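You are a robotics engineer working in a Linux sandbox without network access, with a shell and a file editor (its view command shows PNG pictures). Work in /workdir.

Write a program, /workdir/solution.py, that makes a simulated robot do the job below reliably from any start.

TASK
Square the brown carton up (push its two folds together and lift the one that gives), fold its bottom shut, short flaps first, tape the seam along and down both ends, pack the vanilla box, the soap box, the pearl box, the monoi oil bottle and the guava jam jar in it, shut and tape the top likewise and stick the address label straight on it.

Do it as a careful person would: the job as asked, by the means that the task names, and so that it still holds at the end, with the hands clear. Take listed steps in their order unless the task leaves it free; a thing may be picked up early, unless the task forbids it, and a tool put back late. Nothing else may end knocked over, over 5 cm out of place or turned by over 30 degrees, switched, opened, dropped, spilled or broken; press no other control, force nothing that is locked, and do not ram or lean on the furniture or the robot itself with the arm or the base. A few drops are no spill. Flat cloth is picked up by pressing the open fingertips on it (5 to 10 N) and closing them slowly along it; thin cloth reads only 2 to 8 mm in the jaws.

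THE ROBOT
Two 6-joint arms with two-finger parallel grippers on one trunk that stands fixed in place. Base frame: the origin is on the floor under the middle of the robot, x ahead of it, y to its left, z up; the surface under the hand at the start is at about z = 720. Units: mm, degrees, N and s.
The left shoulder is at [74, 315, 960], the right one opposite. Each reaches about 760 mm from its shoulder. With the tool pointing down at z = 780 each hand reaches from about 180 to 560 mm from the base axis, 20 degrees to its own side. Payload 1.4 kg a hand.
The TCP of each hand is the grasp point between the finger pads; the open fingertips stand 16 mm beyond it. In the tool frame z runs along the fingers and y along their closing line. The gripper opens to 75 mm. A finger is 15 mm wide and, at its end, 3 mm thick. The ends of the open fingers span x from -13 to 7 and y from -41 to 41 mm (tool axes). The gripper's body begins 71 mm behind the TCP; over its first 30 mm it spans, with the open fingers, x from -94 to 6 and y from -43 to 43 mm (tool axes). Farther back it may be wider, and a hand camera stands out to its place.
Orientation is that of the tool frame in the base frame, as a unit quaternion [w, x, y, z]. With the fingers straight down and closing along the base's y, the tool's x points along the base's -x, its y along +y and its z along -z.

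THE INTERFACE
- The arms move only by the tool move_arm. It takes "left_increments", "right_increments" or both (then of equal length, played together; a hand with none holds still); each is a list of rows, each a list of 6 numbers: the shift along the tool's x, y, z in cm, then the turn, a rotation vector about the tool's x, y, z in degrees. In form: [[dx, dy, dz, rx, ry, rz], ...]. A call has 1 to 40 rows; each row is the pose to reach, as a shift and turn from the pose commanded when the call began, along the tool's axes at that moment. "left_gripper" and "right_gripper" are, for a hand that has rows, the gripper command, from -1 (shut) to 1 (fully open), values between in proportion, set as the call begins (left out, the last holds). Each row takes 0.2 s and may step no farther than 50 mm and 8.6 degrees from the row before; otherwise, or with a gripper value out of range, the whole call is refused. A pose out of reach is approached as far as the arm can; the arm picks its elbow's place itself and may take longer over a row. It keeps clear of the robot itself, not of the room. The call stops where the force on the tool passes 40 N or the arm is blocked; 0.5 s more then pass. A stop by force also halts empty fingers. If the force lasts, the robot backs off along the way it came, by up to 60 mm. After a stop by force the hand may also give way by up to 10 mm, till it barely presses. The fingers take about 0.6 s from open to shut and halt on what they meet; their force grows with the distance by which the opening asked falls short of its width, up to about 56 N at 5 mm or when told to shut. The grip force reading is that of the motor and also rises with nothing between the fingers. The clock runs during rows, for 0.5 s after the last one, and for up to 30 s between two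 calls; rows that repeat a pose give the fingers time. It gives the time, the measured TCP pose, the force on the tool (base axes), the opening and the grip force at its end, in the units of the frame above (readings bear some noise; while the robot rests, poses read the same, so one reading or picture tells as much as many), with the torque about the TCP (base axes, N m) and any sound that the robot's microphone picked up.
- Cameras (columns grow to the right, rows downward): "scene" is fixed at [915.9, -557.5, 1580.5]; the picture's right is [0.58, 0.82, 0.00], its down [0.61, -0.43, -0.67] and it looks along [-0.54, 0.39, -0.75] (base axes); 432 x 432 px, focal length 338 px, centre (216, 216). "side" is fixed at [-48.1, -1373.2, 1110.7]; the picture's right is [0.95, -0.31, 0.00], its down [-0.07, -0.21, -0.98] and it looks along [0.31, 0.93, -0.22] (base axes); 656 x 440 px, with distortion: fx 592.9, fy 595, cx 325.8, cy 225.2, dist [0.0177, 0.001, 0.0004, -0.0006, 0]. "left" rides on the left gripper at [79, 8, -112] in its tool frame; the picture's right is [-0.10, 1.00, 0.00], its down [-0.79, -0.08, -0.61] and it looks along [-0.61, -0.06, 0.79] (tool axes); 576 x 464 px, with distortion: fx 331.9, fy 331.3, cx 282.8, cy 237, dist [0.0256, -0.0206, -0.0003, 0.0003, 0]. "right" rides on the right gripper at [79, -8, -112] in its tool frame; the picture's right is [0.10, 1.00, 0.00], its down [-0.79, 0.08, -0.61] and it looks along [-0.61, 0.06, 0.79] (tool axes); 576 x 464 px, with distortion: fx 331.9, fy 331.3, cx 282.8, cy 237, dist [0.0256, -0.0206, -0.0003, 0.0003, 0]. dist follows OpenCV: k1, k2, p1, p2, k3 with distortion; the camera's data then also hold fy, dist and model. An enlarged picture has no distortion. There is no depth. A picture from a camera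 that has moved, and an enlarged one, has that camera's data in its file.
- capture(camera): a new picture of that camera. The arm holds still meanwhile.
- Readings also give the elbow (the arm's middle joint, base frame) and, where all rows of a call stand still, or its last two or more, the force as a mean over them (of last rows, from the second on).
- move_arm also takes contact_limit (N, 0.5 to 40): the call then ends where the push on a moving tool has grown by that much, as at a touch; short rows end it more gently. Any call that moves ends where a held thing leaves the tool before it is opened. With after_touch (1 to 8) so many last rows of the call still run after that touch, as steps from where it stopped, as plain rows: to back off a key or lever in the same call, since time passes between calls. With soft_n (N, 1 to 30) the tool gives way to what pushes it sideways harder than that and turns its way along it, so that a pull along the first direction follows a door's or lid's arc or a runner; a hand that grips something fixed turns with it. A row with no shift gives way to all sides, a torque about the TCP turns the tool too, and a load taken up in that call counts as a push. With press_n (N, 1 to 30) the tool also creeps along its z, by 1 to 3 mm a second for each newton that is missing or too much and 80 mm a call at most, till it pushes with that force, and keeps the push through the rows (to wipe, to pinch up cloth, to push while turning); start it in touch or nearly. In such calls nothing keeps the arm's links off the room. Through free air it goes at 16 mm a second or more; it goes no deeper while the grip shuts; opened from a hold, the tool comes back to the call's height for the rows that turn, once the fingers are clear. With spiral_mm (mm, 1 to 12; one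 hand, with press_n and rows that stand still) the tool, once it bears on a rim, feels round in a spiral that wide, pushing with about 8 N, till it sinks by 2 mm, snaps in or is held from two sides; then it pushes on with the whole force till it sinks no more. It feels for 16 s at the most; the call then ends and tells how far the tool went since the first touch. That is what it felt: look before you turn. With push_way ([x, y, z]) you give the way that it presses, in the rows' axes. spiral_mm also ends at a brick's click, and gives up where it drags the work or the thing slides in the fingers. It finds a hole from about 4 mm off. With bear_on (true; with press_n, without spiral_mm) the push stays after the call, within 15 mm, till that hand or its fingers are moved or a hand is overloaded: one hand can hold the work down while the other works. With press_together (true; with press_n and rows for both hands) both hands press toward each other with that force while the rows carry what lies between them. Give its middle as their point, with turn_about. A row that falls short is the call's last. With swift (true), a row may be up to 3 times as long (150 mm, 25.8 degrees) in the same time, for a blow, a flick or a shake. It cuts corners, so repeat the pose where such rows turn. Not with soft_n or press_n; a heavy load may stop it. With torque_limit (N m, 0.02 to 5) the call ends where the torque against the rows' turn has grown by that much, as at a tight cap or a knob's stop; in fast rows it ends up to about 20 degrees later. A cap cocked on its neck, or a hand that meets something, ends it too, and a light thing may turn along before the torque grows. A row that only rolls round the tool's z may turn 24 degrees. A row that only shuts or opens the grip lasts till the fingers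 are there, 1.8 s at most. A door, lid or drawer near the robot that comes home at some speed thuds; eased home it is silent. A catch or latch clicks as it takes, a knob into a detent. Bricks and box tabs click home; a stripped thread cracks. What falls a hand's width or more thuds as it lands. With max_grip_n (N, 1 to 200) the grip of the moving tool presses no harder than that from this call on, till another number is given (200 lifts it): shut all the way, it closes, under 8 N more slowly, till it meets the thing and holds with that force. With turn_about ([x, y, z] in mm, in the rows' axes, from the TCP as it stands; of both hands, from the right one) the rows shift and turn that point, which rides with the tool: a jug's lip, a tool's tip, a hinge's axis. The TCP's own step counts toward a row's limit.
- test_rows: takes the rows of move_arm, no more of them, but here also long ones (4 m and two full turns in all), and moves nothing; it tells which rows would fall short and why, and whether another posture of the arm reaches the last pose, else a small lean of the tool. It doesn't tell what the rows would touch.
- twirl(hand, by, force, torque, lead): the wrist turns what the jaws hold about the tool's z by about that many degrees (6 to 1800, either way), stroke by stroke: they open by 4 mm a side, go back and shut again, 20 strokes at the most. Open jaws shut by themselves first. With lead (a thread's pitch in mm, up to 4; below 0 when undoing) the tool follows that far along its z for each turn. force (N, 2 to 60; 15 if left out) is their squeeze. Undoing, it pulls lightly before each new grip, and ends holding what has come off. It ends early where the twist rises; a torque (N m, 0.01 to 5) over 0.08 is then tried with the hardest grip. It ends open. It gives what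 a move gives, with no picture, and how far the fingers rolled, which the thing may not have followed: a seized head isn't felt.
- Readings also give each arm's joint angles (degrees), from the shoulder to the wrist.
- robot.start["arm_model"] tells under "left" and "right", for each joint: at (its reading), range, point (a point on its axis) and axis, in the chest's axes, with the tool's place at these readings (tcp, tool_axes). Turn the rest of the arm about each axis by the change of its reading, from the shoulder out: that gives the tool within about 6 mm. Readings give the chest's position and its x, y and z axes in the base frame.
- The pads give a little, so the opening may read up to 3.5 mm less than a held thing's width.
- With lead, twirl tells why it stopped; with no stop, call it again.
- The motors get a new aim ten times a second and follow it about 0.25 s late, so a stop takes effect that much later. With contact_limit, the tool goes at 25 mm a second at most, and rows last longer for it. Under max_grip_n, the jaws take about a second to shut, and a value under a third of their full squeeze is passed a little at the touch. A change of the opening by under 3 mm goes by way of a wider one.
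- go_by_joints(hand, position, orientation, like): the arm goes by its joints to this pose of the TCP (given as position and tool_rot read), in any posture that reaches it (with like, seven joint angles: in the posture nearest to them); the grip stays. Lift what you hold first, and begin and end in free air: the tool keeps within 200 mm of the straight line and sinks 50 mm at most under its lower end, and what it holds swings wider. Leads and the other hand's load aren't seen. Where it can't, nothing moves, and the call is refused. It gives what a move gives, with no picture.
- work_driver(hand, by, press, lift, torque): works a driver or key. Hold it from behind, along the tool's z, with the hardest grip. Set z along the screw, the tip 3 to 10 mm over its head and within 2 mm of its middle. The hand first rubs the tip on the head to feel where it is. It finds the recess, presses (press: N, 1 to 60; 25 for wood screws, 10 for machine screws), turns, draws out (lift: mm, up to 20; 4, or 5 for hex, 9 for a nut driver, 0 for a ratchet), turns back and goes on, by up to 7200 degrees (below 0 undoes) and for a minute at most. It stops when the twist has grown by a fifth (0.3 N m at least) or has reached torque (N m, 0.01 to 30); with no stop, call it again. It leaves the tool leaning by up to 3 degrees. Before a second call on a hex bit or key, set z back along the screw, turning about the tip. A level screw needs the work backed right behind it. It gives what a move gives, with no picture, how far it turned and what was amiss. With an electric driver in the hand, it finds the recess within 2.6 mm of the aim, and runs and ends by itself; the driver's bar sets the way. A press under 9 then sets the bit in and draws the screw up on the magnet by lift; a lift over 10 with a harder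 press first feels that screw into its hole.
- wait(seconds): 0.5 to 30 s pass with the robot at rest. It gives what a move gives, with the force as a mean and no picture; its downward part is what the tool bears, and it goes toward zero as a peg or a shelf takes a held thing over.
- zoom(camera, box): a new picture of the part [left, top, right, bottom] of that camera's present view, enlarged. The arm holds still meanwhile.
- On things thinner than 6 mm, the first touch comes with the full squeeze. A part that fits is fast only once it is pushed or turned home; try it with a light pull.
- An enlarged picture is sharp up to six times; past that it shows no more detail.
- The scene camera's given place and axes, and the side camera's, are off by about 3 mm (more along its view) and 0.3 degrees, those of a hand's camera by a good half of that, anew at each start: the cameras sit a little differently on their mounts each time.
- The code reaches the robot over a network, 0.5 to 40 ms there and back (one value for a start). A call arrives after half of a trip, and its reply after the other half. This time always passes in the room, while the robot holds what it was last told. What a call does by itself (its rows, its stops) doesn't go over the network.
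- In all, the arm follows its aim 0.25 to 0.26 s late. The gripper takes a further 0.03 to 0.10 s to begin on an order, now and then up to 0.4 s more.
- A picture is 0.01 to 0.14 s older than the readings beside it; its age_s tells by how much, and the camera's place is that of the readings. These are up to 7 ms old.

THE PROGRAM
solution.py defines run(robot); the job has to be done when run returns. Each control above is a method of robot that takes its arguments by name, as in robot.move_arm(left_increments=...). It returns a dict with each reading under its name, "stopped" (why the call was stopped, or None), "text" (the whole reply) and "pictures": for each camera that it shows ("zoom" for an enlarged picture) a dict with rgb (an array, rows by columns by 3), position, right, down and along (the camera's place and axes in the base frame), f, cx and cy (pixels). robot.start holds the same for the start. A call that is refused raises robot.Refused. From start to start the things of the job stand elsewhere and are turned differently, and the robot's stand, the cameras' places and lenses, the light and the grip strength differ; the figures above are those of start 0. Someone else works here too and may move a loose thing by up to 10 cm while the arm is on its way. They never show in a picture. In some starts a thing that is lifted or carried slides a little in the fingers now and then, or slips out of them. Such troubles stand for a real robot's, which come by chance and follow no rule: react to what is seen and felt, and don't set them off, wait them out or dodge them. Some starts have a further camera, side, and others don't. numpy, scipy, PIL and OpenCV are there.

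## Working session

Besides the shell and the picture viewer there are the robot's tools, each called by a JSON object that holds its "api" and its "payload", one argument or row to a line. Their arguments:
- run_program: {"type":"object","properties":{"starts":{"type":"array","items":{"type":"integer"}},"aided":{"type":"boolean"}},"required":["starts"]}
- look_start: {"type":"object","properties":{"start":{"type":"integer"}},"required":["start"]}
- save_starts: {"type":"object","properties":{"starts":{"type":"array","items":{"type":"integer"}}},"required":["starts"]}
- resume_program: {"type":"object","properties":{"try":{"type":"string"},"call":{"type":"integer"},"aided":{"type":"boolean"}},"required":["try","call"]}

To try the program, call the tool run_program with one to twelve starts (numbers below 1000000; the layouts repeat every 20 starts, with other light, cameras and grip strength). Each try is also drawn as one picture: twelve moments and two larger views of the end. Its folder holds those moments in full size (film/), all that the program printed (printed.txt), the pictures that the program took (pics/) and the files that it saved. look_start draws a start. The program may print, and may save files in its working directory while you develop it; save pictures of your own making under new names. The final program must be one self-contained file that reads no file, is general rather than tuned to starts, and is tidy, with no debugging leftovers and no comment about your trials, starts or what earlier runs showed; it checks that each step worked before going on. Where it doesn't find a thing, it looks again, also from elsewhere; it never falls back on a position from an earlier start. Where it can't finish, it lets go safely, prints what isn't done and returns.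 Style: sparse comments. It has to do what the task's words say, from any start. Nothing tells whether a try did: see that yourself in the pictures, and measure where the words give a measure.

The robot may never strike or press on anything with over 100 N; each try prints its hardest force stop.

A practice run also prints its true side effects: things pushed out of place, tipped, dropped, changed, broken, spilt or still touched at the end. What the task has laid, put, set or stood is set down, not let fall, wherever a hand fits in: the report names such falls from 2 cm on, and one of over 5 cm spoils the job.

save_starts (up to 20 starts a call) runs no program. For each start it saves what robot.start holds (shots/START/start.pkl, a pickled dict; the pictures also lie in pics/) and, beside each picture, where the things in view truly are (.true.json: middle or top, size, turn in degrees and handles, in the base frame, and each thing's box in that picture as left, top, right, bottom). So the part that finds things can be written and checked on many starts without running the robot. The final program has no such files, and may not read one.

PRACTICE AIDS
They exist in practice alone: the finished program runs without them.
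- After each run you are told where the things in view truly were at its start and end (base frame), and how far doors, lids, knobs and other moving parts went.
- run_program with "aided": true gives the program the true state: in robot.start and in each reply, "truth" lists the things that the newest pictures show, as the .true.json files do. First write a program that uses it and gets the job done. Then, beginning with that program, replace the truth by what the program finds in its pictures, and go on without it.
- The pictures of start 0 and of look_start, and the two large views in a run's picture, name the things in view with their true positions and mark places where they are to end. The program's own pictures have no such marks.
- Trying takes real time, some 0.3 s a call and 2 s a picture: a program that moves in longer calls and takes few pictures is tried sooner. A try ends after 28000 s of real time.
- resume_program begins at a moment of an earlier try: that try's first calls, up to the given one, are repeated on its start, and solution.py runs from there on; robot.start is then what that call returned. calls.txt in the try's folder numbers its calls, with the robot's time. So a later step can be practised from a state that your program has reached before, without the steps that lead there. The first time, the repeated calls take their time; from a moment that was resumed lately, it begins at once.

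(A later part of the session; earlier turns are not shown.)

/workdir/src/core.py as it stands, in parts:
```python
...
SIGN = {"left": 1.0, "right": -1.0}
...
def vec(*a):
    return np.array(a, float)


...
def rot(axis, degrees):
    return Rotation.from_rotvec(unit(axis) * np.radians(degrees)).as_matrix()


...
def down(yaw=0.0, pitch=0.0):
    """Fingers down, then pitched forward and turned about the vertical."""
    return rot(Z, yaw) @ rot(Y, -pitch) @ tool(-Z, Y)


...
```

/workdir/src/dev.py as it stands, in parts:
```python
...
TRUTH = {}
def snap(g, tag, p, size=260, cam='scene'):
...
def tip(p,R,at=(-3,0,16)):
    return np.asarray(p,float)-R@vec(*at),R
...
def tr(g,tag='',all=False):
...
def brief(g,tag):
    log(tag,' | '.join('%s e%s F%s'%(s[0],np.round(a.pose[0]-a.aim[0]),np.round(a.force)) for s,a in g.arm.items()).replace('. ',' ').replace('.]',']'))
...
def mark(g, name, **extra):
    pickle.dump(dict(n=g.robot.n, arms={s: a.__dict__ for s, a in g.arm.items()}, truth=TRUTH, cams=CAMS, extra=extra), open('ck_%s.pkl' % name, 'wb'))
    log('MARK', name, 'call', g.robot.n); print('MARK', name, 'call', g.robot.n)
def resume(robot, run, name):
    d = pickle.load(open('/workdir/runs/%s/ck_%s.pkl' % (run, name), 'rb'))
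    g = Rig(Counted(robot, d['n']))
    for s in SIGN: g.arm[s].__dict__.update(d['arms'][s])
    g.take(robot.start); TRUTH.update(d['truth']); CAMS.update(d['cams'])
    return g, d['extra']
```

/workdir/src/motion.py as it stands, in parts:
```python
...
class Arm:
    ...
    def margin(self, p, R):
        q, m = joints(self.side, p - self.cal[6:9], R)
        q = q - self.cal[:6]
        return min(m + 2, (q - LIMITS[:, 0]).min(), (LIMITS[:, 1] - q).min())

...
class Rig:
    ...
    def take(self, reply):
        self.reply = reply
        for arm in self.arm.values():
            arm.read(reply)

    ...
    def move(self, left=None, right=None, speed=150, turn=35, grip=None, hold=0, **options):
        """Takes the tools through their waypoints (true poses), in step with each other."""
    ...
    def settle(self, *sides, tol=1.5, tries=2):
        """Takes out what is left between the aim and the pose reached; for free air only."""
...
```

```bash
cd /workdir && cat src/core.py src/motion.py
```

```text
import re

import numpy as np
import cv2
from scipy.spatial.transform import Rotation

X, Y, Z = np.eye(3)
SIGN = {"left": 1.0, "right": -1.0}
LIMITS = np.array([[-148, 173], [-88, 118], [2, 175], [-88, 88], [2, 178], [-118, 118]], float)
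WRIST = np.array([44.0, 0.0, 166.3])


def vec(*a):
    return np.array(a, float)


def unit(v):
    return np.asarray(v, float) / (np.linalg.norm(v) + 1e-12)


def rot(axis, degrees):
    return Rotation.from_rotvec(unit(axis) * np.radians(degrees)).as_matrix()


def rotvec(R):
    return np.degrees(Rotation.from_matrix(R).as_rotvec())


def from_rotvec(v):
    return Rotation.from_rotvec(np.radians(v)).as_matrix()


def tool(z, y):
    """Tool axes with the fingers along z, closing along y."""
    z = unit(z)
    y = unit(y - np.dot(y, z) * z)
    return np.column_stack([np.cross(y, z), y, z])


def down(yaw=0.0, pitch=0.0):
    """Fingers down, then pitched forward and turned about the vertical."""
    return rot(Z, yaw) @ rot(Y, -pitch) @ tool(-Z, Y)


def joints(side, p, R):
    """Joint angles for a TCP pose, and their least distance from a limit (negative: out of reach)."""
    s = SIGN[side]
    w = p - R @ WRIST - vec(60, 300 * s, 960)
    yaw = np.arctan2(w[1], w[0])
    Ra = rot(Z, -np.degrees(yaw)) @ R
    swing = np.arcsin(np.clip(Ra[1, 2], -1, 1))
    pitch = np.arctan2(-Ra[2, 2], Ra[0, 2])
    if pitch < -np.pi / 2:
        pitch += 2 * np.pi
    Rw = rot(Z, -np.degrees(swing)) @ rot(Y, -np.degrees(pitch)) @ Ra
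    roll = np.arctan2(Rw[2, 1], Rw[1, 1])
    r = np.hypot(w[0], w[1]) - 20 - 74 * np.cos(pitch)
    h = w[2] + 74 * np.sin(pitch)
    a, b, d = 264.0, np.hypot(245, 60), np.hypot(r, h)
    over = d - (a + b - 4)
    d = np.clip(d, 20, a + b - 1e-6)
    shoulder = np.arctan2(r, h) - np.arccos(np.clip((a * a + d * d - b * b) / (2 * a * d), -1, 1))
    elbow = np.pi - np.arccos(np.clip((a * a + b * b - d * d) / (2 * a * b), -1, 1)) + np.arctan2(60, 245)
    q = np.degrees([-s * yaw, shoulder, elbow, pitch - shoulder - elbow + np.pi / 2, np.pi / 2 + s * swing, -s * roll])
    return q, min((q - LIMITS[:, 0]).min(), (LIMITS[:, 1] - q).min(), -over / 2)


def pose_of(reply, side):
    w, x, y, z = reply[side + "_tool_rot"]
    return np.array(reply[side + "_position"], float), Rotation.from_quat([x, y, z, w]).as_matrix()


def forward(side, q):
    """TCP pose at these joint angles, and the points along the arm."""
    s = SIGN[side]
    R = rot(Z, -s * q[0])
    pts = [vec(60, 300 * s, 960) + R @ vec(20, 0, 0)]
    R = R @ rot(Y, q[1])
    pts.append(pts[-1] + R @ vec(0, 0, 264))
    R = R @ rot(Y, q[2] - 90)
    pts.append(pts[-1] + R @ vec(245, 0, 60))
    R = R @ rot(Y, q[3])
    pts.append(pts[-1] + R @ vec(74, 0, 0))
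    R = R @ rot(Z, s * (q[4] - 90)) @ rot(X, -s * q[5]) @ tool(X, Y)
    return pts[-1] + R @ WRIST, R, pts


FRICTION = vec(0.18, 0.55, 0.58, 0.55, 0.55, 0.3)
STIFFNESS = vec(80, 80, 80, 10, 10, 10) * np.pi / 180
BACKLASH = 0.08


class Trouble(Exception):
    pass


def jacobian(side, q):
    """Columns: shift (mm) and turn (degrees) of the TCP for one degree of each joint."""
    s = SIGN[side]
    p, R, pts = forward(side, q)
    bend = rot(Z, -s * q[0]) @ Y
    axes = [-s * Z, bend, bend, bend, s * np.cross(unit(pts[3] - pts[2]), bend), -s * R[:, 2]]
    points = [vec(60, 300 * s, 960), pts[0], pts[1], pts[2], pts[3], pts[3]]
    return np.array([np.r_[np.cross(a, p - o) * np.pi / 180, a] for a, o in zip(axes, points)]).T


def between(a, b, u):
    return a[0] + (b[0] - a[0]) * u, from_rotvec(rotvec(b[1] @ a[1].T) * u) @ a[1]


def apart(a, b):
    return np.linalg.norm(a[0] - b[0]), np.linalg.norm(rotvec(b[1] @ a[1].T))


class Arm:
    """One arm: its calibration, what it was last told and where it truly is."""

    def __init__(self, side, reply):
        self.side = side
        self.cal = np.zeros(15)
        self.lag = np.zeros(6)
        self.bias = np.zeros(6)
        self.load = None
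        self.push = None
        self.read(reply)
        self.told = pose_of(reply, side)
        self.aim = self.pose

    def read(self, reply):
        self.q = joints(self.side, *pose_of(reply, self.side))[0]
        self.width = reply[self.side + "_gripper_width"]
        self.force = np.array(reply[self.side + "_wrist_force"])

    def true(self, q, lag, cal):
        p, R, _ = forward(self.side, q + cal[:6] - BACKLASH * lag)
        return p + cal[6:9], R

    @property
    def pose(self):
        return self.true(self.q, self.lag, self.cal)

    def motor(self, p, R):
        q = joints(self.side, p - self.cal[6:9], R)[0] - self.cal[:6]
        return q

    def margin(self, p, R):
        q, m = joints(self.side, p - self.cal[6:9], R)
        q = q - self.cal[:6]
        return min(m + 2, (q - LIMITS[:, 0]).min(), (LIMITS[:, 1] - q).min())

    def give(self, q, R):
        """How far the soft joints must be led to bear the load and to push."""
        J, lead = jacobian(self.side, q), np.zeros(6)
        for extra in (self.load, self.push):
            if extra is not None:
                force, point = extra
                lead += (J[:3].T @ force * 180 / np.pi + J[3:].T @ np.cross(R @ point, force)) / 1000 / STIFFNESS
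        return lead

    def order(self, p, R):
        q = self.motor(p, R)
        self.lag = np.clip(self.lag + (q - self.motor(*self.aim)) / 0.2, -1, 1)
        self.aim = (p, R)
        q = q + (FRICTION + BACKLASH) * self.lag + self.bias + self.give(q, R)
        return forward(self.side, np.clip(q, LIMITS[:, 0] + 0.3, LIMITS[:, 1] - 0.3))[:2]


class Rig:
    def __init__(self, robot):
        self.robot = robot
        self.arm = {side: Arm(side, robot.start) for side in SIGN}
        self.left, self.right = self.arm["left"], self.arm["right"]
        self.reply = robot.start
        self.why = None
        self.carrying = False

    def take(self, reply):
        self.reply = reply
        for arm in self.arm.values():
            arm.read(reply)

    def send(self, orders, grip, options):
        """Plays commanded poses; False if the robot stopped short of their end."""
        poses = {side: [self.arm[side].told] + list(o) for side, o in orders.items()}
        fine = {side: [] for side in poses}
        for k in range(len(next(iter(orders.values())))):
            steps = [apart(p[k], p[k + 1]) for p in poses.values()]
            n = int(np.ceil(max(max(d / 48, a / 8.3, 1) for d, a in steps)))
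            for side, p in poses.items():
                fine[side] += [between(p[k], p[k + 1], (i + 1) / n) for i in range(n)]
        count = len(next(iter(fine.values())))
        for first in range(0, count, 40):
            args = dict(options)
            for side, path in fine.items():
                p0, R0 = self.arm[side].told
                args[side + "_increments"] = [[*map(float, R0.T @ (p - p0) / 10), *map(float, rotvec(R0.T @ R))]
                                              for p, R in path[first:first + 40]]
                if side in grip:
                    args[side + "_gripper"] = float(np.clip(grip[side] / 37.5 - 1, -1, 1))
            reply = self.robot.move_arm(**args)
            self.take(reply)
            for side, path in fine.items():
                self.arm[side].told = path[first:first + 40][-1]
            lost = [side for side in fine if side + " hand out of reach" in reply["text"]]
            note(reply)
            if reply["stopped"] and "held thing left" in reply["stopped"] and not self.carrying:
                for side in fine:
                    self.arm[side].told = pose_of(reply, side)
                done = int(re.search(r"in row (\d+)", reply["text"]).group(1))
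                return self.send({side: path[first + done - 1:] for side, path in fine.items()}, grip, options)
            if reply["stopped"] or lost:
                self.why = reply["stopped"] or "out of reach"
                for side in (fine if reply["stopped"] else lost):
                    arm = self.arm[side]
                    arm.told = pose_of(reply, side)
                    arm.aim, arm.bias = arm.pose, np.zeros(6)
                return False
        return True

    def move(self, left=None, right=None, speed=150, turn=35, grip=None, hold=0, **options):
        """Takes the tools through their waypoints (true poses), in step with each other."""
        paths = {side: [self.arm[side].aim] + (path if isinstance(path, list) else [path])
                 for side, path in (("left", left), ("right", right)) if path is not None}
        longest = max(map(len, paths.values()))
        paths = {side: path + path[-1:] * (longest - len(path)) for side, path in paths.items()}
        times = np.cumsum([0] + [max(max(d / speed, a / turn, 1e-4) for d, a in
                                     (apart(p[k], p[k + 1]) for p in paths.values())) for k in range(longest - 1)])
        rows = int(np.ceil(times[-1] / 0.2))
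        orders = {side: [] for side in paths}
        for t in np.linspace(0, times[-1], rows + 1)[1:]:
            k = min(np.searchsorted(times, t - 1e-9), longest - 1) - 1
            for side, path in paths.items():
                orders[side].append(self.arm[side].order(*between(path[k], path[k + 1], (t - times[k]) / (times[k + 1] - times[k]))))
        return self.send({side: o + o[-1:] * hold for side, o in orders.items()}, grip or {}, options)

    def grip(self, side, width, force=200, rows=4):
        arm = self.arm[side]
        self.send({side: [arm.told] * rows}, {side: width}, {"max_grip_n": force})
        return arm.width

    def settle(self, *sides, tol=1.5, tries=2):
        """Takes out what is left between the aim and the pose reached; for free air only."""
        for _ in range(tries):
            todo = {}
            for side in sides:
                arm = self.arm[side]
                d, a = apart(arm.pose, arm.aim)
                if d > tol or a > tol / 2:
                    miss = arm.motor(*arm.aim) + BACKLASH * arm.lag - arm.q
                    arm.bias = np.clip(arm.bias + miss, -6, 6)
                    arm.lag = np.where(abs(miss) > 0.1, np.sign(miss), arm.lag)
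                    todo[side] = arm.aim
            if not todo:
                return
            self.move(**todo)

    def swing(self, side, goal, **options):
        """A move that is straight in the joints."""
        a, b = joints(side, *self.arm[side].aim)[0], joints(side, *goal)[0]
        self.arm[side].bias = np.zeros(6)
        return self.move(**{side: [forward(side, a + (b - a) * u)[:2] for u in np.linspace(0, 1, 13)[1:]]},
                         **{"speed": 220, "turn": 40, **options})
```

```bash
cd /workdir && cat src/cal_dev.py src/dev.py src/sq.py src/gun.py src/exp.py b.sh l.sh tools/m.py
```

```text
CAL={0: {'left': [-0.85, 0.45, 0.71, 1.84, -0.08, 1.18, 7.4, -2.71, 1.58, 0.52, -2.17, 0.83, -0.16, 0.0, 0.04], 'right': [0.25, -0.04, -0.25, 1.35, 0.88, 1.75, 3.78, -0.74, -2.81, -1.67, 1.26, 0.77, 0.23, -0.01, -0.01]}, 1: {'left': [-0.2, 0.12, 0.22, -0.71, 0.6, -1.04, -2.35, -1.44, 0.48, -0.24, 0.17, -1.12, -0.02, 0.0, -0.0], 'right': [-0.58, -0.15, 0.07, -2.87, -1.35, -1.08, -12.51, 0.12, 1.02, -0.51, 1.11, 2.65, 0.14, 0.05, -0.03]}, 5: {'left': [-0.6, 0.2, -0.16, 2.95, 0.51, 1.44, 8.82, -4.67, -2.12, -0.32, -0.68, 0.68, -0.12, -0.14, 0.01], 'right': [-0.05, -0.32, 0.49, 0.06, -0.7, -1.48, 3.77, -2.23, -1.13, 0.58, 0.62, 1.28, 0.14, -0.2, -0.03]}}


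import time, pickle
np.set_printoptions(precision=1, suppress=True, linewidth=220)
LOG = open('log.txt', 'w')
def log(*a): print(*a, file=LOG, flush=True)
STD = ('position','tool_rot','wrist_force','moment','gripper_width','finger_force','joint angles','elbow','chest','clock','allow a turn','mean force','stops so far')
def note(r):
    e = [l for l in r['text'].split('\n') if not any(k in l.split(':')[0] for k in STD)]
    if e: log('  !', r['clock'], [x[:230] for x in e])
def show(g, tag, *sides):
    for s in sides or SIGN:
        a = g.arm[s]; p, R = a.pose
        log(tag, g.reply['clock'], s[0], p, 'err', p - a.aim[0], rotvec(R @ a.aim[1].T), 'F', a.force, 'w', a.width, 'm%.0f' % a.margin(*a.aim))
def px(c, p):
    d = np.asarray(p) - c['position']
    return vec(c['cx'] + c['f'] * (d @ c['right']) / (d @ c['along']), c['cy'] + c['f'] * (d @ c['down']) / (d @ c['along']))
NSNAP = [0]
CAMS = {}
TRUTH = {}
def snap(g, tag, p, size=260, cam='scene'):
    if cam not in CAMS:
        CAMS[cam] = g.robot.start['pictures'][cam] if cam in g.robot.start.get('pictures', {}) else g.robot.capture(camera=cam)['pictures'][cam]
    c = CAMS[cam]; u = px(c, p); h = size * c['f'] / ((p - c['position']) @ c['along'])
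    H, W = c['rgb'].shape[:2]; hw = h * W / H; h = min(h, H / 2); hw = min(hw, W / 2)
    u = np.clip(u, [hw, h], [W - hw, H - h])
    r = g.robot.zoom(camera=cam, box=[int(u[0] - hw), int(u[1] - h), int(u[0] + hw), int(u[1] + h)])
    NSNAP[0] += 1
    im = r['pictures']['zoom']['rgb']
    cv2.imwrite('s%02d_%s.jpg' % (NSNAP[0], tag), (255 * (im[:, :, ::-1] / 255.) ** 0.75).astype(np.uint8))
    for t in r.get('truth', []): TRUTH[t['name']] = t
    if 'truth' in r:
        log('   truth', tag, ' '.join('%s=%s' % (''.join(w[0] for w in t['name'].split()[2:]), t['now']) for t in r['truth'] if 'now' in t),
            [(t['centre'], t['yaw'], t['tilt']) for t in r['truth'] if t['name'] == 'brown carton'])
    return r['pictures']['zoom']
def handsnap(g, tag, side):
    r = g.robot.capture(camera=side); NSNAP[0] += 1
    cv2.imwrite('s%02d_%s.jpg' % (NSNAP[0], tag), r['pictures'][side]['rgb'][:, :, ::-1])
def devrig(robot, n):
    g = Rig(Counted(robot))
    for s in SIGN:
        g.arm[s].cal = np.array(CAL[n][s]); g.arm[s].aim = g.arm[s].pose
    for t in robot.start.get('truth', []): TRUTH[t['name']] = t
    x,y,a={0:(424,-371,10),1:(374,-421,10),5:(435,-401,17)}[n];TRUTH['blue tape gun']=dict(centre=[x,y,749],yaw=a)
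    return g
def tip(p,R,at=(-3,0,16)):
    return np.asarray(p,float)-R@vec(*at),R
ANG={}
def tr(g,tag='',all=False):
    r=g.reply; out=[]
    for t in sorted(r.get('truth',[]),key=lambda t:t['name']):
        n=''.join(w[0] for w in t['name'].split()[2:])
        if n in('lw','rw','bw'): ANG['w']=180-t['now'] if n=='bw' else t['now']
        elif 'now' in t and (all or abs(t['now']-ANG.get(n,0))>0.6):
            out.append('%s=%.0f'%(n,t['now'])); ANG[n]=t['now']
        TRUTH[t['name']]=t
    log('   T',tag,'t%.0f w=%.0f'%(r['clock'],ANG.get('w',0)),' '.join(out),*['C%d,%d,%d y%d t%d'%(*t['centre'], t['yaw'], t['tilt']) for t in r.get('truth',[]) if t['name'] == 'brown carton'])
def brief(g,tag):
    log(tag,' | '.join('%s e%s F%s'%(s[0],np.round(a.pose[0]-a.aim[0]),np.round(a.force)) for s,a in g.arm.items()).replace('. ',' ').replace('.]',']'))
def ang(g,name):
    for t in g.reply.get('truth',[]): TRUTH[t['name']]=t
    return TRUTH['brown carton '+name]['now']
class Counted:
    def __init__(self, robot, n=0): self.r, self.n = robot, n
    def __getattr__(self, k):
        a = getattr(self.r, k)
        if k in ('start', 'Refused'): return a
        def f(*x, **kw):
            self.n += 1
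            return a(*x, **kw)
        return f
def mark(g, name, **extra):
    pickle.dump(dict(n=g.robot.n, arms={s: a.__dict__ for s, a in g.arm.items()}, truth=TRUTH, cams=CAMS, extra=extra), open('ck_%s.pkl' % name, 'wb'))
    log('MARK', name, 'call', g.robot.n); print('MARK', name, 'call', g.robot.n)
def resume(robot, run, name):
    d = pickle.load(open('/workdir/runs/%s/ck_%s.pkl' % (run, name), 'rb'))
    g = Rig(Counted(robot, d['n']))
    for s in SIGN: g.arm[s].__dict__.update(d['arms'][s])
    g.take(robot.start); TRUTH.update(d['truth']); CAMS.update(d['cams'])
    return g, d['extra']
c=vec(405,35,720);W=24;T=vec(-3,0,16);ll=30
def L(y,z,lean): return tip(c+vec(0,y,z),rot(X,-lean)@down(0,0))
def V(th,lam,sh=0,dy=0,dz=0):
    t,l=np.radians([th,lam])
    ky,kz=-120-170*np.cos(t),7+170*np.sin(t)
    ny=ky+min(W/np.cos(l),-3.5*np.sin(t)+W*np.sin(l)/np.tan(t)+W*np.cos(l))
    return tip(c+vec(0,ny+sh+dy,kz+dz),rot(X,lam)@down(0,0),(-3,W/2,16))
def go(g,th,P,sh=0,left=True,zl=1,lam=None,H=0):
    t=np.radians(th)
    f=vec(0,np.cos(t),-np.sin(t))*P+H*vec(0,np.sin(t),np.cos(t))
    g.right.push=(f,T); g.left.push=(vec(0,-max(f[1],0),-1 if zl<2 else 0),T) if left else None
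    g.move(left=L(124+sh,zl,ll) if left else None,right=V(th,lam or np.interp(th,[15,70,90,135],[10,35,40,25]),sh),speed=60,hold=1);brief(g,'th%d'%th);tr(g)
def square(g):
    g.move(left=L(133,150,ll),right=V(2,10,0,-8,150),grip={'left':0,'right':W})
    g.move(left=L(135,20,ll),right=V(2,10,0,-8,20));g.settle('left','right')
    g.move(left=L(133,2,ll),right=V(2,10,0,-8,-1),speed=40)
    g.move(left=L(124,1,ll),right=V(2,10,0,0,-1),speed=40)
    for F,z in [(10,-1),(10,12),(14,12),(18,12),(22,12)]:
        g.left.push=(vec(0,-F,-1),T);g.right.push=(vec(0,F,0),T)
        g.move(left=L(124,1,ll),right=V(2,10,0,0,z),speed=40,hold=1)
        tr(g)
        if ANG['w']>3: break
    for th,P in [(12,14),(25,11),(45,8),(65,7),(88,5)]: go(g,th,P,H=2)
    go(g,88,2,0,zl=15,H=1);go(g,88,2,-120,zl=15,H=0)
    go(g,88,7,-120,zl=15,H=2)
    g.left.push=None
    g.move(left=[L(50,30,ll),L(180,250,20)]);tr(g,'left gone')
ROLLER=vec(141.5,-50.5,0);GRASP=vec(-48,-17,-5);BETA=40
def gunR(travel,psi):
    t=rot(Z,travel)@X;a=np.radians(psi)
    gx=-Z*np.cos(a)-t*np.sin(a);gy=-t*np.cos(a)+Z*np.sin(a)
    return np.column_stack([gx,gy,np.cross(gx,gy)])
def gunpose(roller,Rg): return roller-Rg@(ROLLER-GRASP),Rg@down(0,BETA)
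def ingun(p): return down(0,BETA).T@(p-GRASP)
def roller_of(a): p,R=a.pose; return p+R@ingun(ROLLER)
def gt(g,tag=''):
    a=g.right;p,R=a.pose
    t=[t for t in g.reply.get('truth',[]) if 'gun' in t['name']]
    log(tag,'t%.0f'%g.reply['clock'],'roller',roller_of(a),'e',roller_of(a)-a.aim[0]-a.aim[1]@ingun(ROLLER),'F',a.force,'m%.0f'%a.margin(*a.aim),'gun-mine',[vec(*x['centre'])-p-R@ingun(vec(0,0,0)) for x in t])
def takegun(g):
    t=TRUTH['blue tape gun'];Rg=rot(Z,t['yaw']);c=vec(*t['centre'])
    p,R=c+Rg@GRASP,Rg@down(0,BETA)
    g.swing('right',(p+vec(0,0,110),R),grip={'right':50})
    g.move(right=(p+vec(0,0,35),R));g.settle('right')
    g.move(right=(p,R),speed=60);g.settle('right');gt(g,'at')
    log('grip',g.grip('right',0));gt(g,'held')
    return p,R
def side(s,p,dl,pitch,roll):
    R=rot(Y,pitch-90)@rot(X,-SIGN[s]*(90-dl))@down()@rot(Z,roll*-SIGN[s])
    return tip(p,R)
def run(robot):
    g,_=resume(robot,'014_start0','sq')
    sh=-102
    for th in (100,118,135): go(g,th,np.interp(th,[100,130],[6,3]),sh,False,H=2)
    g.take(robot.wait(seconds=30));g.robot.n+=1;tr(g)
    g.right.push=None
    g.move(right=[V(th,30,sh,0,12) for th in (125,110,100,90)]+[V(90,30,sh,-40,30)],speed=80);tr(g)
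    mark(g,'set')
    cc=vec(*TRUTH['brown carton']['centre']);cc[2]=807
    def both(dy,z,pitch,roll,F=0,dx=0,sp=80):
        for s in SIGN: g.arm[s].push=(vec(0,-SIGN[s]*F,0),T)
        g.move(**{s:side(s,cc+vec(dx,SIGN[s]*(122+dy),z),40,pitch,roll) for s in SIGN},speed=sp,grip={'left':0,'right':0});brief(g,'%d %d %d'%(z,pitch,roll));tr(g)
    both(30,130,70,0,sp=150)
    both(15,0,70,0);g.settle('left','right');both(0,0,70,0);both(0,0,70,0,7)
    both(0,70,70,0,7)
    both(0,80,100,0,7)
    both(0,80,70,0,7)
    both(0,80,70,30,7)
    both(0,80,70,60,7)
    snap(g,'a',cc,300,'side')
    both(0,80,70,0,7)
    both(0,80,70,-30,7)
    both(0,80,70,0,7)
#!/bin/bash
cd /workdir; cat src/core.py src/motion.py src/cal_dev.py src/dev.py ${@:-src/exp.py} > solution.py; python3 -m py_compile solution.py
#!/bin/bash
# l.sh [runprefix] [width]: log with truth lines joined to the line before
cd /workdir; cat $(ls -d runs/${1}* | tail -1)/log.txt | awk '/^   T/{print prev, substr($0,5); prev=""; next}{if(prev!="")print prev; prev=$0}END{print prev}' | cut -c1-${2:-260}
#!/usr/bin/env python3
"""montage: m.py RUN(or 'last') pattern cols width [slice]"""
import sys,glob,cv2,numpy as np,os
run=sys.argv[1]
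run=sorted(glob.glob('/workdir/runs/*'))[-1] if run=='last' else sorted(glob.glob(f'/workdir/runs/{run}*'))[-1]
fs=[]
for pat in sys.argv[2].split(','): fs+=sorted(glob.glob(f'{run}/{pat}'))
fs=[f for f in fs if f.endswith(('.png','.jpg'))]
cols=int(sys.argv[3]);w=int(sys.argv[4])
if len(sys.argv)>5: fs=eval('fs['+sys.argv[5]+']') if ':' in sys.argv[5] else [fs[i] for i in eval('['+sys.argv[5]+']')]
ims=[]
if not fs: cv2.imwrite("/workdir/view/a.png",np.zeros((8,8,3),np.uint8));sys.exit("no pictures")
for f in fs:
    im=cv2.imread(f);h=int(im.shape[0]*w/im.shape[1])
    im=cv2.resize(im,(w,h),interpolation=cv2.INTER_AREA if w<im.shape[1] else cv2.INTER_CUBIC)
    cv2.putText(im,os.path.basename(f)[:-4],(3,14),0,0.45,(0,255,255),1);ims.append(im)
rows=[]
for i in range(0,len(ims),cols):
    r=ims[i:i+cols];h=max(a.shape[0] for a in r)
    r=[np.pad(a,((0,h-a.shape[0]),(0,0),(0,0))) for a in r]+[np.zeros((h,w,3),np.uint8)]*(cols-len(r))
    rows.append(np.hstack(r))
cv2.imwrite('/workdir/view/a.png',np.vstack(rows));print(run,len(fs),np.vstack(rows).shape)
```

View /workdir/start0/pics/000_scene.png

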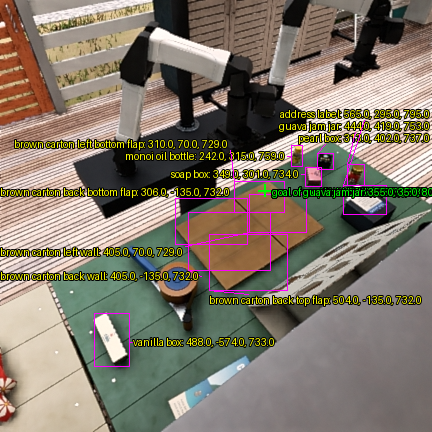

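```bash
cd /workdir && ./l.sh 021 && ls runs/021_start0 runs/021_start0/* | head -50; ls shots; cat shots/0/pics/*scene*.true.json | head -c 3000
```

```text
th100 l e[ 0  0 -1] F[ 1 -0  0] | r e[ 2  3 10] F[0 0 8]   t28 w=98  C405,-64,722 y-89 t0
th118 l e[ 0  0 -1] F[ 0  0 -2] | r e[3 9 8] F[-1  1  6]   t30 w=118  C405,-64,722 y-89 t0
th135 l e[ 0  0 -1] F[ 1 -0  0] | r e[3 4 8] F[-3  0  6]   t32 w=135  C407,-75,722 y-90 t0
   t62 w=135  C407,-75,722 y-90 t0
   t65 w=94  C407,-75,722 y-90 t0
MARK set call 22
130 70 0 l e[-2  1 -2] F[-0  1  0] | r e[ 3 -0 -1] F[ 3 -0 -0]   t67 w=93  C407,-75,722 y-90 t0
0 70 0 l e[-2  1 -1] F[ 0 -0 -0] | r e[1 0 2] F[ 0 -0  0]   t70 w=93  C407,-75,722 y-90 t0
0 70 0 l e[-2  1 -1] F[-4  2  1] | r e[ 1 -3 -1] F[ 3 -2 -2]   t72 w=90  C408,-76,722 y-90 t0
0 70 0 l e[ 0 -2  0] F[ 1  6 -0] | r e[-0 -2 -1] F[ 2 -8 -2]   t73 w=90  C408,-76,722 y-91 t0
70 70 0 l e[-2 -0 -5] F[ 2  7 -2] | r e[-0 -0 -4] F[-0 -7 -2]   t74 w=88  C405,-72,788 y-90 t1
80 100 0 l e[-0 -2  1] F[-2  6 -0] | r e[ 1 -1 -2] F[ 0 -7 -0]   t76 w=88  C367,-71,813 y-89 t30
80 70 0 l e[-3 -0 -4] F[ 4  4 -2] | r e[-1  0 -3] F[ 2 -6 -1]   t78 w=87  C403,-72,798 y-90 t2
80 70 30 l e[-1  2 -5] F[-0  8  1] | r e[ 1 -2 -3] F[-1 -7  0]   t79 w=87  C372,-72,806 y-89 t25
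80 70 60 l e[ 1  3 -5] F[ 1  7 -1] | r e[ 2 -5 -4] F[-0 -7  0]   t81 w=87  C351,-72,823 y-90 t46
   truth a lw=87.0 rw=87.0 rbf=0.0 lbf=-0.0 ltf=-0.0 rtf=0.0 bw=93.1 bbf=0.0 [([351.0, -72.0, 823.0], -90.0, 46)]
80 70 0 l e[-1  0 -5] F[ 0  6 -2] | r e[-0  0 -3] F[ 2 -7 -2]   t83 w=87  C401,-71,798 y-90 t4
80 70 -30 l e[-4  1 -6] F[ 0  7 -2] | r e[ 1 -1 -3] F[ 2 -6 -1]   t85 w=87  C434,-71,801 y-89 t20
80 70 0 l e[-1 -1 -0] F[-2  7  0] | r e[ 1 -1 -2] F[-3 -5 -1]   t86 w=87  C406,-71,801 y-90 t1

runs/021_start0/calls.txt
runs/021_start0/ck_set.pkl
runs/021_start0/film.png
runs/021_start0/log.txt
runs/021_start0/printed.txt
runs/021_start0/s01_a.jpg
runs/021_start0/solution.py

runs/021_start0:
calls.txt
ck_set.pkl
film
film.png
log.txt
pics
printed.txt
s01_a.jpg
solution.py

runs/021_start0/film:
00_24s.png
01_30s.png
02_30s.png
03_62s.png
04_62s.png
05_70s.png
06_70s.png
07_76s.png
08_76s.png
09_83s.png
10_83s.png
11_86s.png

runs/021_start0/pics:
044_side.json
044_side.png
045_zoom.json
045_zoom.png
0
1
10
11
12
13
14
15
16
17
18
19
2
3
4
5
6
7
8
9
{"time_s": 0.0, "things": [{"name": "brown carton", "centre": [405.0, 35.0, 722.0], "size": [240.0, 111.0, 4.0], "yaw": -90.0, "tilt": 0, "foot_top_z": [720.0, 723.0]}, {"name": "vanilla box", "centre": [488.0, -574.0, 733.0], "size": [130.0, 36.0, 26.0], "yaw": 179.0, "tilt": 0, "foot_top_z": [720.0, 746.0], "box": [94, 313, 129, 366]}, {"name": "brown carton inside", "top": [355.0, 35.0, 808.0], "size": [228.0, 158.0], "yaw": -90.0}, {"name": "soap box", "centre": [349.0, 301.0, 734.0], "size": [72.0, 46.0, 28.0], "yaw": -39.0, "tilt": 0, "foot_top_z": [720.0, 748.0], "box": [305, 167, 321, 186]}, {"name": "pearl box", "centre": [313.0, 402.0, 737.0], "size": [52.0, 52.0, 35.0], "yaw": 36.0, "tilt": 0, "foot_top_z": [720.0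, 755.0], "box": [317, 153, 333, 169]}, {"name": "monoi oil bottle", "centre": [242.0, 315.0, 759.0], "size": [36.0, 36.0, 78.0], "yaw": 64.0, "tilt": 0, "foot_top_z": [720.0, 798.0], "box": [291, 145, 302, 166]}, {"name": "guava jam jar", "centre": [444.0, 419.0, 753.0], "size": [46.0, 46.0, 66.0], "yaw": -56.0, "tilt": 0, "foot_top_z": [720.0, 786.0], "box": [347, 164, 364, 185]}, {"name": "address label", "centre": [565.0, 295.0, 795.0], "size": [76.0, 114.0, 0.0], "yaw": -90.0, "tilt": 0, "foot_top_z": [794.0, 796.0], "box": [343, 185, 386, 214]}, {"name": "brown carton back bottom flap", "centre": [306.0, -135.0, 732.0], "handles": [[271.0, -174.0, 732.0]], "moves": "turns", "axis": [0.0, -1.0, 0.0], "pivot": [349.0, -135.0, 732.0], "now": 0.0, "shut_open": [90.0, 0.0], "box": [175, 198, 247, 244]}, {"name": "brown carton front bottom flap", "centre": [306.0, 35.0, 722.0], "handles": [[271.0, 74.0, 722.0]], "moves": "turns", "axis": [0.0, 1.0, 0.0], "pivot": [349.0, 35.0, 722.0], "now": 0.0, "shut_open": [90.0, 0.0]}, {"name": "brown carton right bottom flap", "centre": [310.0, -170.0, 725.0], "handles": [[275.0, -143.0, 724.0]], "moves": "turns", "axis": [0.0, 1.0, -0.03], "pivot": [353.0, -170.0, 725.0], "now": -0.0, "shut_open": [90.0, 0.0]}, {"name": "brown carton left bottom flap", "centre": [310.0, 70.0, 729.0], "handles": [[275.0, 43.0, 730.0]], "moves": "turns", "axis": [0.0, -1.0, 0.03], "pivot": [353.0, 70.0, 729.0], "now": 0.0, "shut_open": [90.0, 0.0], "box": [234, 181, 284, 212]}, {"name": "brown carton back wall", "centre": [405.0, -135.0, 732.0], "moves": "turns", "axis": [-1.0, 0.0, 0.0], "pivot": [405.0, -255.0, 730.0], "now": 178.0, "shut_open": [90.0, 0.0], "box": [188, 212, 270, 270]}, {"name": "brown carton right wall", "centre": [405.0, -170.0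, 725.0], "moves": "turns", "axis": [-1.0, 0.0, 0.0], "pivot": [405.0, -85.0, 723.0], "now": 2.0, "shut_open": [90.0, 0.0]}, {"name": "brown carton left wall", "centre": [405.0, 70.0, 729.0], "moves": "turns", "axis": [-1.0, 0.0, 0.0], "pivot": [405.0, -15.0, 730.0], "now": 2.0, "shut_open": [90.0, 0.0], "box": [249, 194, 306, 232]}, {"name": "brown carton back top flap", "centre": [504.0, -135.0, 732.0], "handles": [[539.0, -135.0, 732.0]], "moves": "turns", "a
```

```bash
cd /workdir && cat runs/021_start0/calls.txt | sed -n 15,28p | cut -c1-150
cat > src/flip.py <<'E'
def side(s,p,dl,pitch,roll):
    R=rot(Y,pitch-90)@rot(X,-SIGN[s]*(90-dl))@down()@rot(Z,roll*-SIGN[s])
    return tip(p,R)
def both(g,c,dy,pitch,roll,F=0,sp=80,dl=40):
    for s in SIGN: g.arm[s].push=(vec(0,-SIGN[s]*F,0),T)
    goal={s:side(s,c+vec(0,SIGN[s]*(122+dy),0),dl,pitch,roll) for s in SIGN}
    m=[g.arm[s].margin(*goal[s]) for s in SIGN]
    g.move(**goal,speed=sp,grip={'left':0,'right':0});brief(g,'%s %d %d m%d,%d'%(c,pitch,roll,*m));tr(g)
E
cat > src/exp.py <<'E'
def run(robot):
    g,_=resume(robot,'021_start0','set')
    cc=vec(*TRUTH['brown carton']['centre']);cc[2]=807
    both(g,cc+130*Z,30,60,-30,sp=150)
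    both(g,cc,15,60,-30);g.settle('left','right');both(g,cc,0,60,-30);both(g,cc,0,60,-30,7)
    both(g,cc+60*Z,0,60,-30,7)
    c=vec(400,0,900)
    both(g,c,0,70,-15,7)
    both(g,c,0,80,15,7)
    both(g,c,0,90,52,7)
    c[2]=863
    both(g,c,0,90,52,7,sp=40)
    both(g,c,0,90,52,0);both(g,c,25,90,52,0)
    both(g,c+160*Z,50,90,0,0,dl=60)
    snap(g,'a',c,300,'side');snap(g,'a',c,250)
    mark(g,'up')
E
./b.sh src/sq.py src/gun.py src/flip.py src/exp.py
```

```text
15 23.0 s move_arm
16 23.9 s move_arm
17 26.6 s move_arm
18 28.4 s move_arm
19 30.1 s move_arm
20 31.9 s move_arm
21 62.4 s wait
22 65.4 s move_arm
23 67.2 s move_arm
24 69.6 s move_arm
25 70.4 s move_arm
26 71.1 s move_arm
27 71.8 s move_arm
28 72.8 s move_arm
```

{"api": "resume_program", "payload": {
  "try": "021_start0",
  "call": 22,
  "aided": true
}}

```text
start 0: the program ran to its end; ended at 86 s after 18 calls; force stops 0; side effects: none; picture: runs/022_start0/film.png
truly, at the start (base frame, mm): brown carton middle [405.0, 35.0, 722.0], turned -90.0 degrees; vanilla box middle [488.0, -574.0, 733.0], turned 179.0 degrees; brown carton inside top [355.0, 35.0, 808.0], turned -90.0 degrees; soap box middle [349.0, 301.0, 734.0], turned -39.0 degrees; pearl box middle [313.0, 402.0, 737.0], turned 36.0 degrees; monoi oil bottle middle [242.0, 315.0, 759.0], turned 64.0 degrees; guava jam jar middle [444.0, 419.0, 753.0], turned -56.0 degrees; address label middle [565.0, 295.0, 795.0], turned -90.0 degrees; brown carton back bottom flap middle [306.0, -135.0, 732.0], turned to 0.0 degrees (shut 90.0, open 0.0); brown carton front bottom flap middle [306.0, 35.0, 722.0], turned to 0.0 degrees (shut 90.0, open 0.0); brown carton right bottom flap middle [310.0, -170.0, 725.0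], turned to -0.0 degrees (shut 90.0, open 0.0); brown carton left bottom flap middle [310.0, 70.0, 729.0], turned to 0.0 degrees (shut 90.0, open 0.0); brown carton back wall middle [405.0, -135.0, 732.0], turned to 178.0 degrees (shut 90.0, open 0.0); brown carton right wall middle [405.0, -170.0, 725.0], turned to 2.0 degrees (shut 90.0, open 0.0); brown carton left wall middle [405.0, 70.0, 729.0], turned to 2.0 degrees (shut 90.0, open 0.0); brown carton back top flap middle [504.0, -135.0, 732.0], turned to 0.0 degrees (shut 90.0, open 0.0)
truly, at the end (base frame, mm): brown carton middle [319.0, 2.0, 861.0], turned -90.0 degrees; vanilla box middle [488.0, -574.0, 733.0], turned 179.0 degrees; brown carton inside top [406.0, 1.0, 911.0], turned -90.0 degrees; soap box middle [349.0, 301.0, 734.0], turned -39.0 degrees; pearl box middle [313.0, 402.0, 737.0], turned 36.0 degrees; monoi oil bottle middle [242.0, 315.0, 759.0], turned 64.0 degrees; guava jam jar middle [444.0, 419.0, 753.0], turned -56.0 degrees; address label middle [565.0, 295.0, 795.0], turned -90.0 degrees; brown carton right bottom flap middle [405.0, -121.0, 956.0], turned to 0.0 degrees (shut 90.0, open 0.0); brown carton left bottom flap middle [407.0, 122.0, 956.0], turned to -0.0 degrees (shut 90.0, open 0.0); brown carton right wall middle [406.0, -121.0, 861.0], turned to 89.5 degrees (shut 90.0, open 0.0); brown carton left wall middle [407.0, 122.0, 861.0], turned to 89.5 degrees (shut 90.0, open 0.0); brown carton front bottom flap middle [319.0, 2.0, 960.0], turned to 0.0 degrees (shut 90.0, open 0.0); brown carton back bottom flap middle [493.0, -1.0, 960.0], turned to 0.0 degrees (shut 90.0, open 0.0); brown carton back wall middle [493.0, -1.0, 861.0], turned to 90.5 degrees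 (shut 90.0, open 0.0); brown carton right top flap middle [405.0, -121.0, 767.0], turned to 0.0 degrees (shut 90.0, open 0.0)
truly, parts that move: brown carton back bottom flap turns from 90 (shut) to 0 (open) degrees: 0 at the start, 0 to 0 on the way, 0 at the end; brown carton front bottom flap turns from 90 (shut) to 0 (open) degrees: 0 at the start, 0 to 0 on the way, 0 at the end; brown carton right bottom flap turns from 90 (shut) to 0 (open) degrees: -0 at the start, -0 to -0 on the way, 0 at the end; brown carton left bottom flap turns from 90 (shut) to 0 (open) degrees: 0 at the start, 0 to 0 on the way, -0 at the end; brown carton back wall turns from 90 (shut) to 0 (open) degrees: 178 at the start, 45 to 178 on the way, 90.5 at the end; brown carton right wall turns from 90 (shut) to 0 (open) degrees: 2 at the start, 2 to 135 on the way, 89.5 at the end; brown carton left wall turns from 90 (shut) to 0 (open) degrees: 2 at the start, 2 to 135 on the way, 89.5 at the end; brown carton back top flap turns from 90 (shut) to 0 (open) degrees: 0 at the start, 0 to 0 on the way, 0 at the end
MARK up call 40
```

```bash
cd /workdir && ./l.sh 022 && tools/m.py last 's0*.jpg' 2 600
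```

```text
[407. -75. 937.] 60 -30 m48,33 l e[ 1 -0 -1] F[ 4 -0  0] | r e[ 1  1 -1] F[ 2 -0  1]   t68 w=93  C407,-75,722 y-90 t0
[407. -75. 807.] 60 -30 m40,34 l e[-1  1 -1] F[-0  2  2] | r e[1 1 1] F[ 0 -0  1]   t70 w=93  C407,-75,722 y-90 t0
[407. -75. 807.] 60 -30 m41,35 l e[-2  3 -2] F[-2  2  2] | r e[ 1 -2 -1] F[ 1 -2 -1]   t72 w=91  C407,-76,722 y-90 t0
[407. -75. 807.] 60 -30 m41,35 l e[-1  1 -1] F[-0  8  1] | r e[ 1 -1 -0] F[ 0 -7  1]   t73 w=91  C408,-76,722 y-90 t0
[407. -75. 867.] 60 -30 m44,35 l e[-5  2 -9] F[-1  6 -4] | r e[ 2  0 -0] F[-0 -6 -3]   t74 w=91  C406,-78,777 y-89 t2
[400.   0. 900.] 70 -15 m41,40 l e[-5 -1 -3] F[-1  6 -1] | r e[ 5 -1 -1] F[-2 -7 -0]   t76 w=91  C373,-3,819 y-88 t19
[400.   0. 900.] 80 15 m39,38 l e[-2  0 -1] F[-2  5 -1] | r e[ 2 -1 -3] F[-3 -5 -0]   t78 w=90  C335,1,847 y-90 t52
[400.   0. 900.] 90 52 m38,37 l e[-0  3 -1] F[-2  7 -1] | r e[ 3 -4 -6] F[-4 -7 -0]   t80 w=90  C321,1,899 y-90 t91
[400.   0. 863.] 90 52 m38,37 l e[-1  3 -2] F[0 8 2] | r e[ 3 -4 -1] F[-0 -8  2]   t82 w=90  C320,2,862 y-90 t90
[400.   0. 863.] 90 52 m38,37 l e[-1  5 -4] F[-1  2  1] | r e[ 3 -5 -3] F[ 0 -2  2]   t82 w=90  C319,2,861 y-90 t90
[400.   0. 863.] 90 52 m38,37 l e[-1  0 -1] F[-3 -0  1] | r e[ 2  0 -2] F[-3  1  1]   t83 w=90  C319,2,861 y-90 t90
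[ 400.    0. 1023.] 90 0 m5,3 l e[-1  1 -2] F[-3  0 -2] | r e[ 4  1 -5] F[-2  0 -2]   t86 w=90  C319,2,861 y-90 t90
   truth a rbf=0.0 lbf=-0.0 rw=89.5 lw=89.5 fbf=0.0 bbf=0.0 bw=90.5 rtf=0.0 [([319.0, 2.0, 861.0], -90.0, 90)]
   truth a rbf=0.0 lbf=-0.0 rw=89.5 lw=89.5 fbf=0.0 bbf=0.0 bw=90.5 rtf=0.0 [([319.0, 2.0, 861.0], -90.0, 90)]
MARK up call 40
/workdir/runs/022_start0 2 (600, 1200, 3)
```

View /workdir/view/a.png

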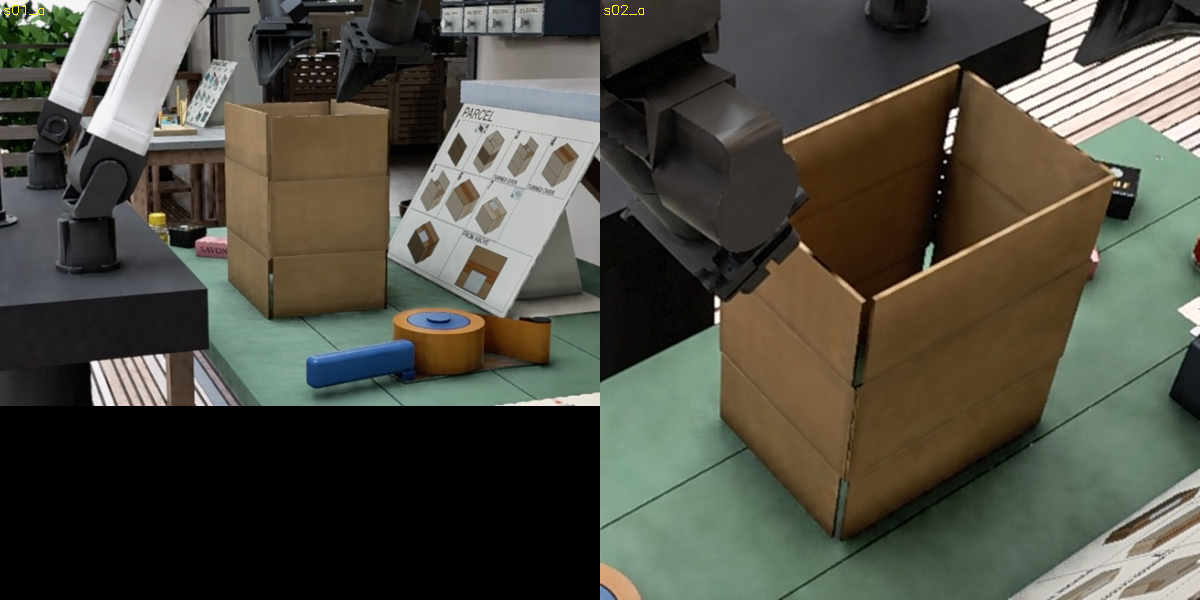

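```bash
cd /workdir
cat > src/flaps.py <<'E'
C=vec(406,0.5,861)
def sflap(s,th,r=62,lam=25,gap=0):
    n=SIGN[s]*Y;t=np.radians(th)
    p=C+n*121.7+52*Z+r*(Z*np.cos(t)-n*np.sin(t))+(2+gap)*(n*np.cos(t)+Z*np.sin(t))
    return tip(p,rot(X,-SIGN[s]*lam)@down(-90*SIGN[s]),(-13 if th<90-lam else 7 if th>100-lam else -3,0,16))
def sgo(g,ths,tag='',**k):
    g.move(**{s:[sflap(s,th,lam=np.interp(th,[0,60],[40,25]),**k) for th in ths] for s in SIGN},speed=80,hold=1);brief(g,'%s th%d'%(tag,ths[-1]));tr(g)
E
cat > src/exp.py <<'E'
def run(robot):
    g,_=resume(robot,'022_start0','up')
    for s in SIGN: g.arm[s].push=None
    sgo(g,[0],gap=25);g.settle('left','right')
    sgo(g,[0],gap=0)
    for th in (10,20,45,70,92): sgo(g,[th-5,th])
    sgo(g,[80,70,60,50,40,30,20],'back')
    sgo(g,[40,60,80,100,120,135]);sgo(g,[145]);snap(g,'a',C+80*Z,300,'side')
    sgo(g,[130,110,90,80,70,60,50],'back')
    sgo(g,[60,80,100,120,135]);g.take(g.robot.wait(seconds=10))
    sgo(g,[130,110,90,80,70,60],'back')
    g.take(g.robot.wait(seconds=10));tr(g)
    snap(g,'a',C,250)
    mark(g,'short')
E
./b.sh src/sq.py src/gun.py src/flip.py src/flaps.py src/exp.py
```

```text
(no output)
```

{"api": "resume_program", "payload": {
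  "try": "022_start0",
  "call": 40,
  "aided": true
}}

```text
start 0: the program ran to its end; ended at 131 s after 19 calls; force stops 0; side effects: none; picture: runs/023_start0/film.png
truly, at the start (base frame, mm): brown carton middle [405.0, 35.0, 722.0], turned -90.0 degrees; vanilla box middle [488.0, -574.0, 733.0], turned 179.0 degrees; brown carton inside top [355.0, 35.0, 808.0], turned -90.0 degrees; soap box middle [349.0, 301.0, 734.0], turned -39.0 degrees; pearl box middle [313.0, 402.0, 737.0], turned 36.0 degrees; monoi oil bottle middle [242.0, 315.0, 759.0], turned 64.0 degrees; guava jam jar middle [444.0, 419.0, 753.0], turned -56.0 degrees; address label middle [565.0, 295.0, 795.0], turned -90.0 degrees; brown carton back bottom flap middle [306.0, -135.0, 732.0], turned to 0.0 degrees (shut 90.0, open 0.0); brown carton front bottom flap middle [306.0, 35.0, 722.0], turned to 0.0 degrees (shut 90.0, open 0.0); brown carton right bottom flap middle [310.0, -170.0, 725.0], turned to -0.0 degrees (shut 90.0, open 0.0); brown carton left bottom flap middle [310.0, 70.0, 729.0], turned to 0.0 degrees (shut 90.0, open 0.0); brown carton back wall middle [405.0, -135.0, 732.0], turned to 178.0 degrees (shut 90.0, open 0.0); brown carton right wall middle [405.0, -170.0, 725.0], turned to 2.0 degrees (shut 90.0, open 0.0); brown carton left wall middle [405.0, 70.0, 729.0], turned to 2.0 degrees (shut 90.0, open 0.0); brown carton back top flap middle [504.0, -135.0, 732.0], turned to 0.0 degrees (shut 90.0, open 0.0)
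truly, at the end (base frame, mm): brown carton middle [318.0, 2.0, 861.0], turned -90.0 degrees; vanilla box middle [488.0, -574.0, 733.0], turned 179.0 degrees; brown carton inside top [405.0, 3.0, 911.0], turned -90.0 degrees; soap box middle [349.0, 301.0, 734.0], turned -39.0 degrees; pearl box middle [313.0, 402.0, 737.0], turned 36.0 degrees; monoi oil bottle middle [242.0, 315.0, 759.0], turned 64.0 degrees; guava jam jar middle [444.0, 419.0, 753.0], turned -56.0 degrees; address label middle [565.0, 295.0, 795.0], turned -90.0 degrees; brown carton left bottom flap middle [403.0, 80.0, 926.0], turned to 73.2 degrees (shut 90.0, open 0.0); brown carton right bottom flap middle [407.0, -81.0, 926.0], turned to 72.6 degrees (shut 90.0, open 0.0); brown carton left wall middle [404.0, 122.0, 861.0], turned to 87.8 degrees (shut 90.0, open 0.0); brown carton right wall middle [406.0, -122.0, 861.0], turned to 87.8 degrees (shut 90.0, open 0.0); brown carton front bottom flap middle [318.0, 2.0, 960.0], turned to 0.0 degrees (shut 90.0, open 0.0); brown carton back bottom flap middle [492.0, -3.0, 960.0], turned to 0.0 degrees (shut 90.0, open 0.0); brown carton back wall middle [492.0, -3.0, 861.0], turned to 92.2 degrees (shut 90.0, open 0.0); brown carton left top flap middle [404.0, 122.0, 767.0], turned to -0.0 degrees (shut 90.0, open 0.0)
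truly, parts that move: brown carton back bottom flap turns from 90 (shut) to 0 (open) degrees: 0 at the start, 0 to 0 on the way, 0 at the end; brown carton front bottom flap turns from 90 (shut) to 0 (open) degrees: 0 at the start, 0 to 0 on the way, 0 at the end; brown carton right bottom flap turns from 90 (shut) to 0 (open) degrees: -0 at the start, -0 to 125.5 on the way, 72.6 at the end; brown carton left bottom flap turns from 90 (shut) to 0 (open) degrees: 0 at the start, 0 to 126.4 on the way, 73.2 at the end; brown carton back wall turns from 90 (shut) to 0 (open) degrees: 178 at the start, 86.5 to 178 on the way, 92.2 at the end; brown carton right wall turns from 90 (shut) to 0 (open) degrees: 2 at the start, 2 to 93.5 on the way, 87.8 at the end; brown carton left wall turns from 90 (shut) to 0 (open) degrees: 2 at the start, 2 to 93.5 on the way, 87.8 at the end; brown carton back top flap turns from 90 (shut) to 0 (open) degrees: 0 at the start, 0 to 0 on the way, 0 at the end
MARK short call 59
```

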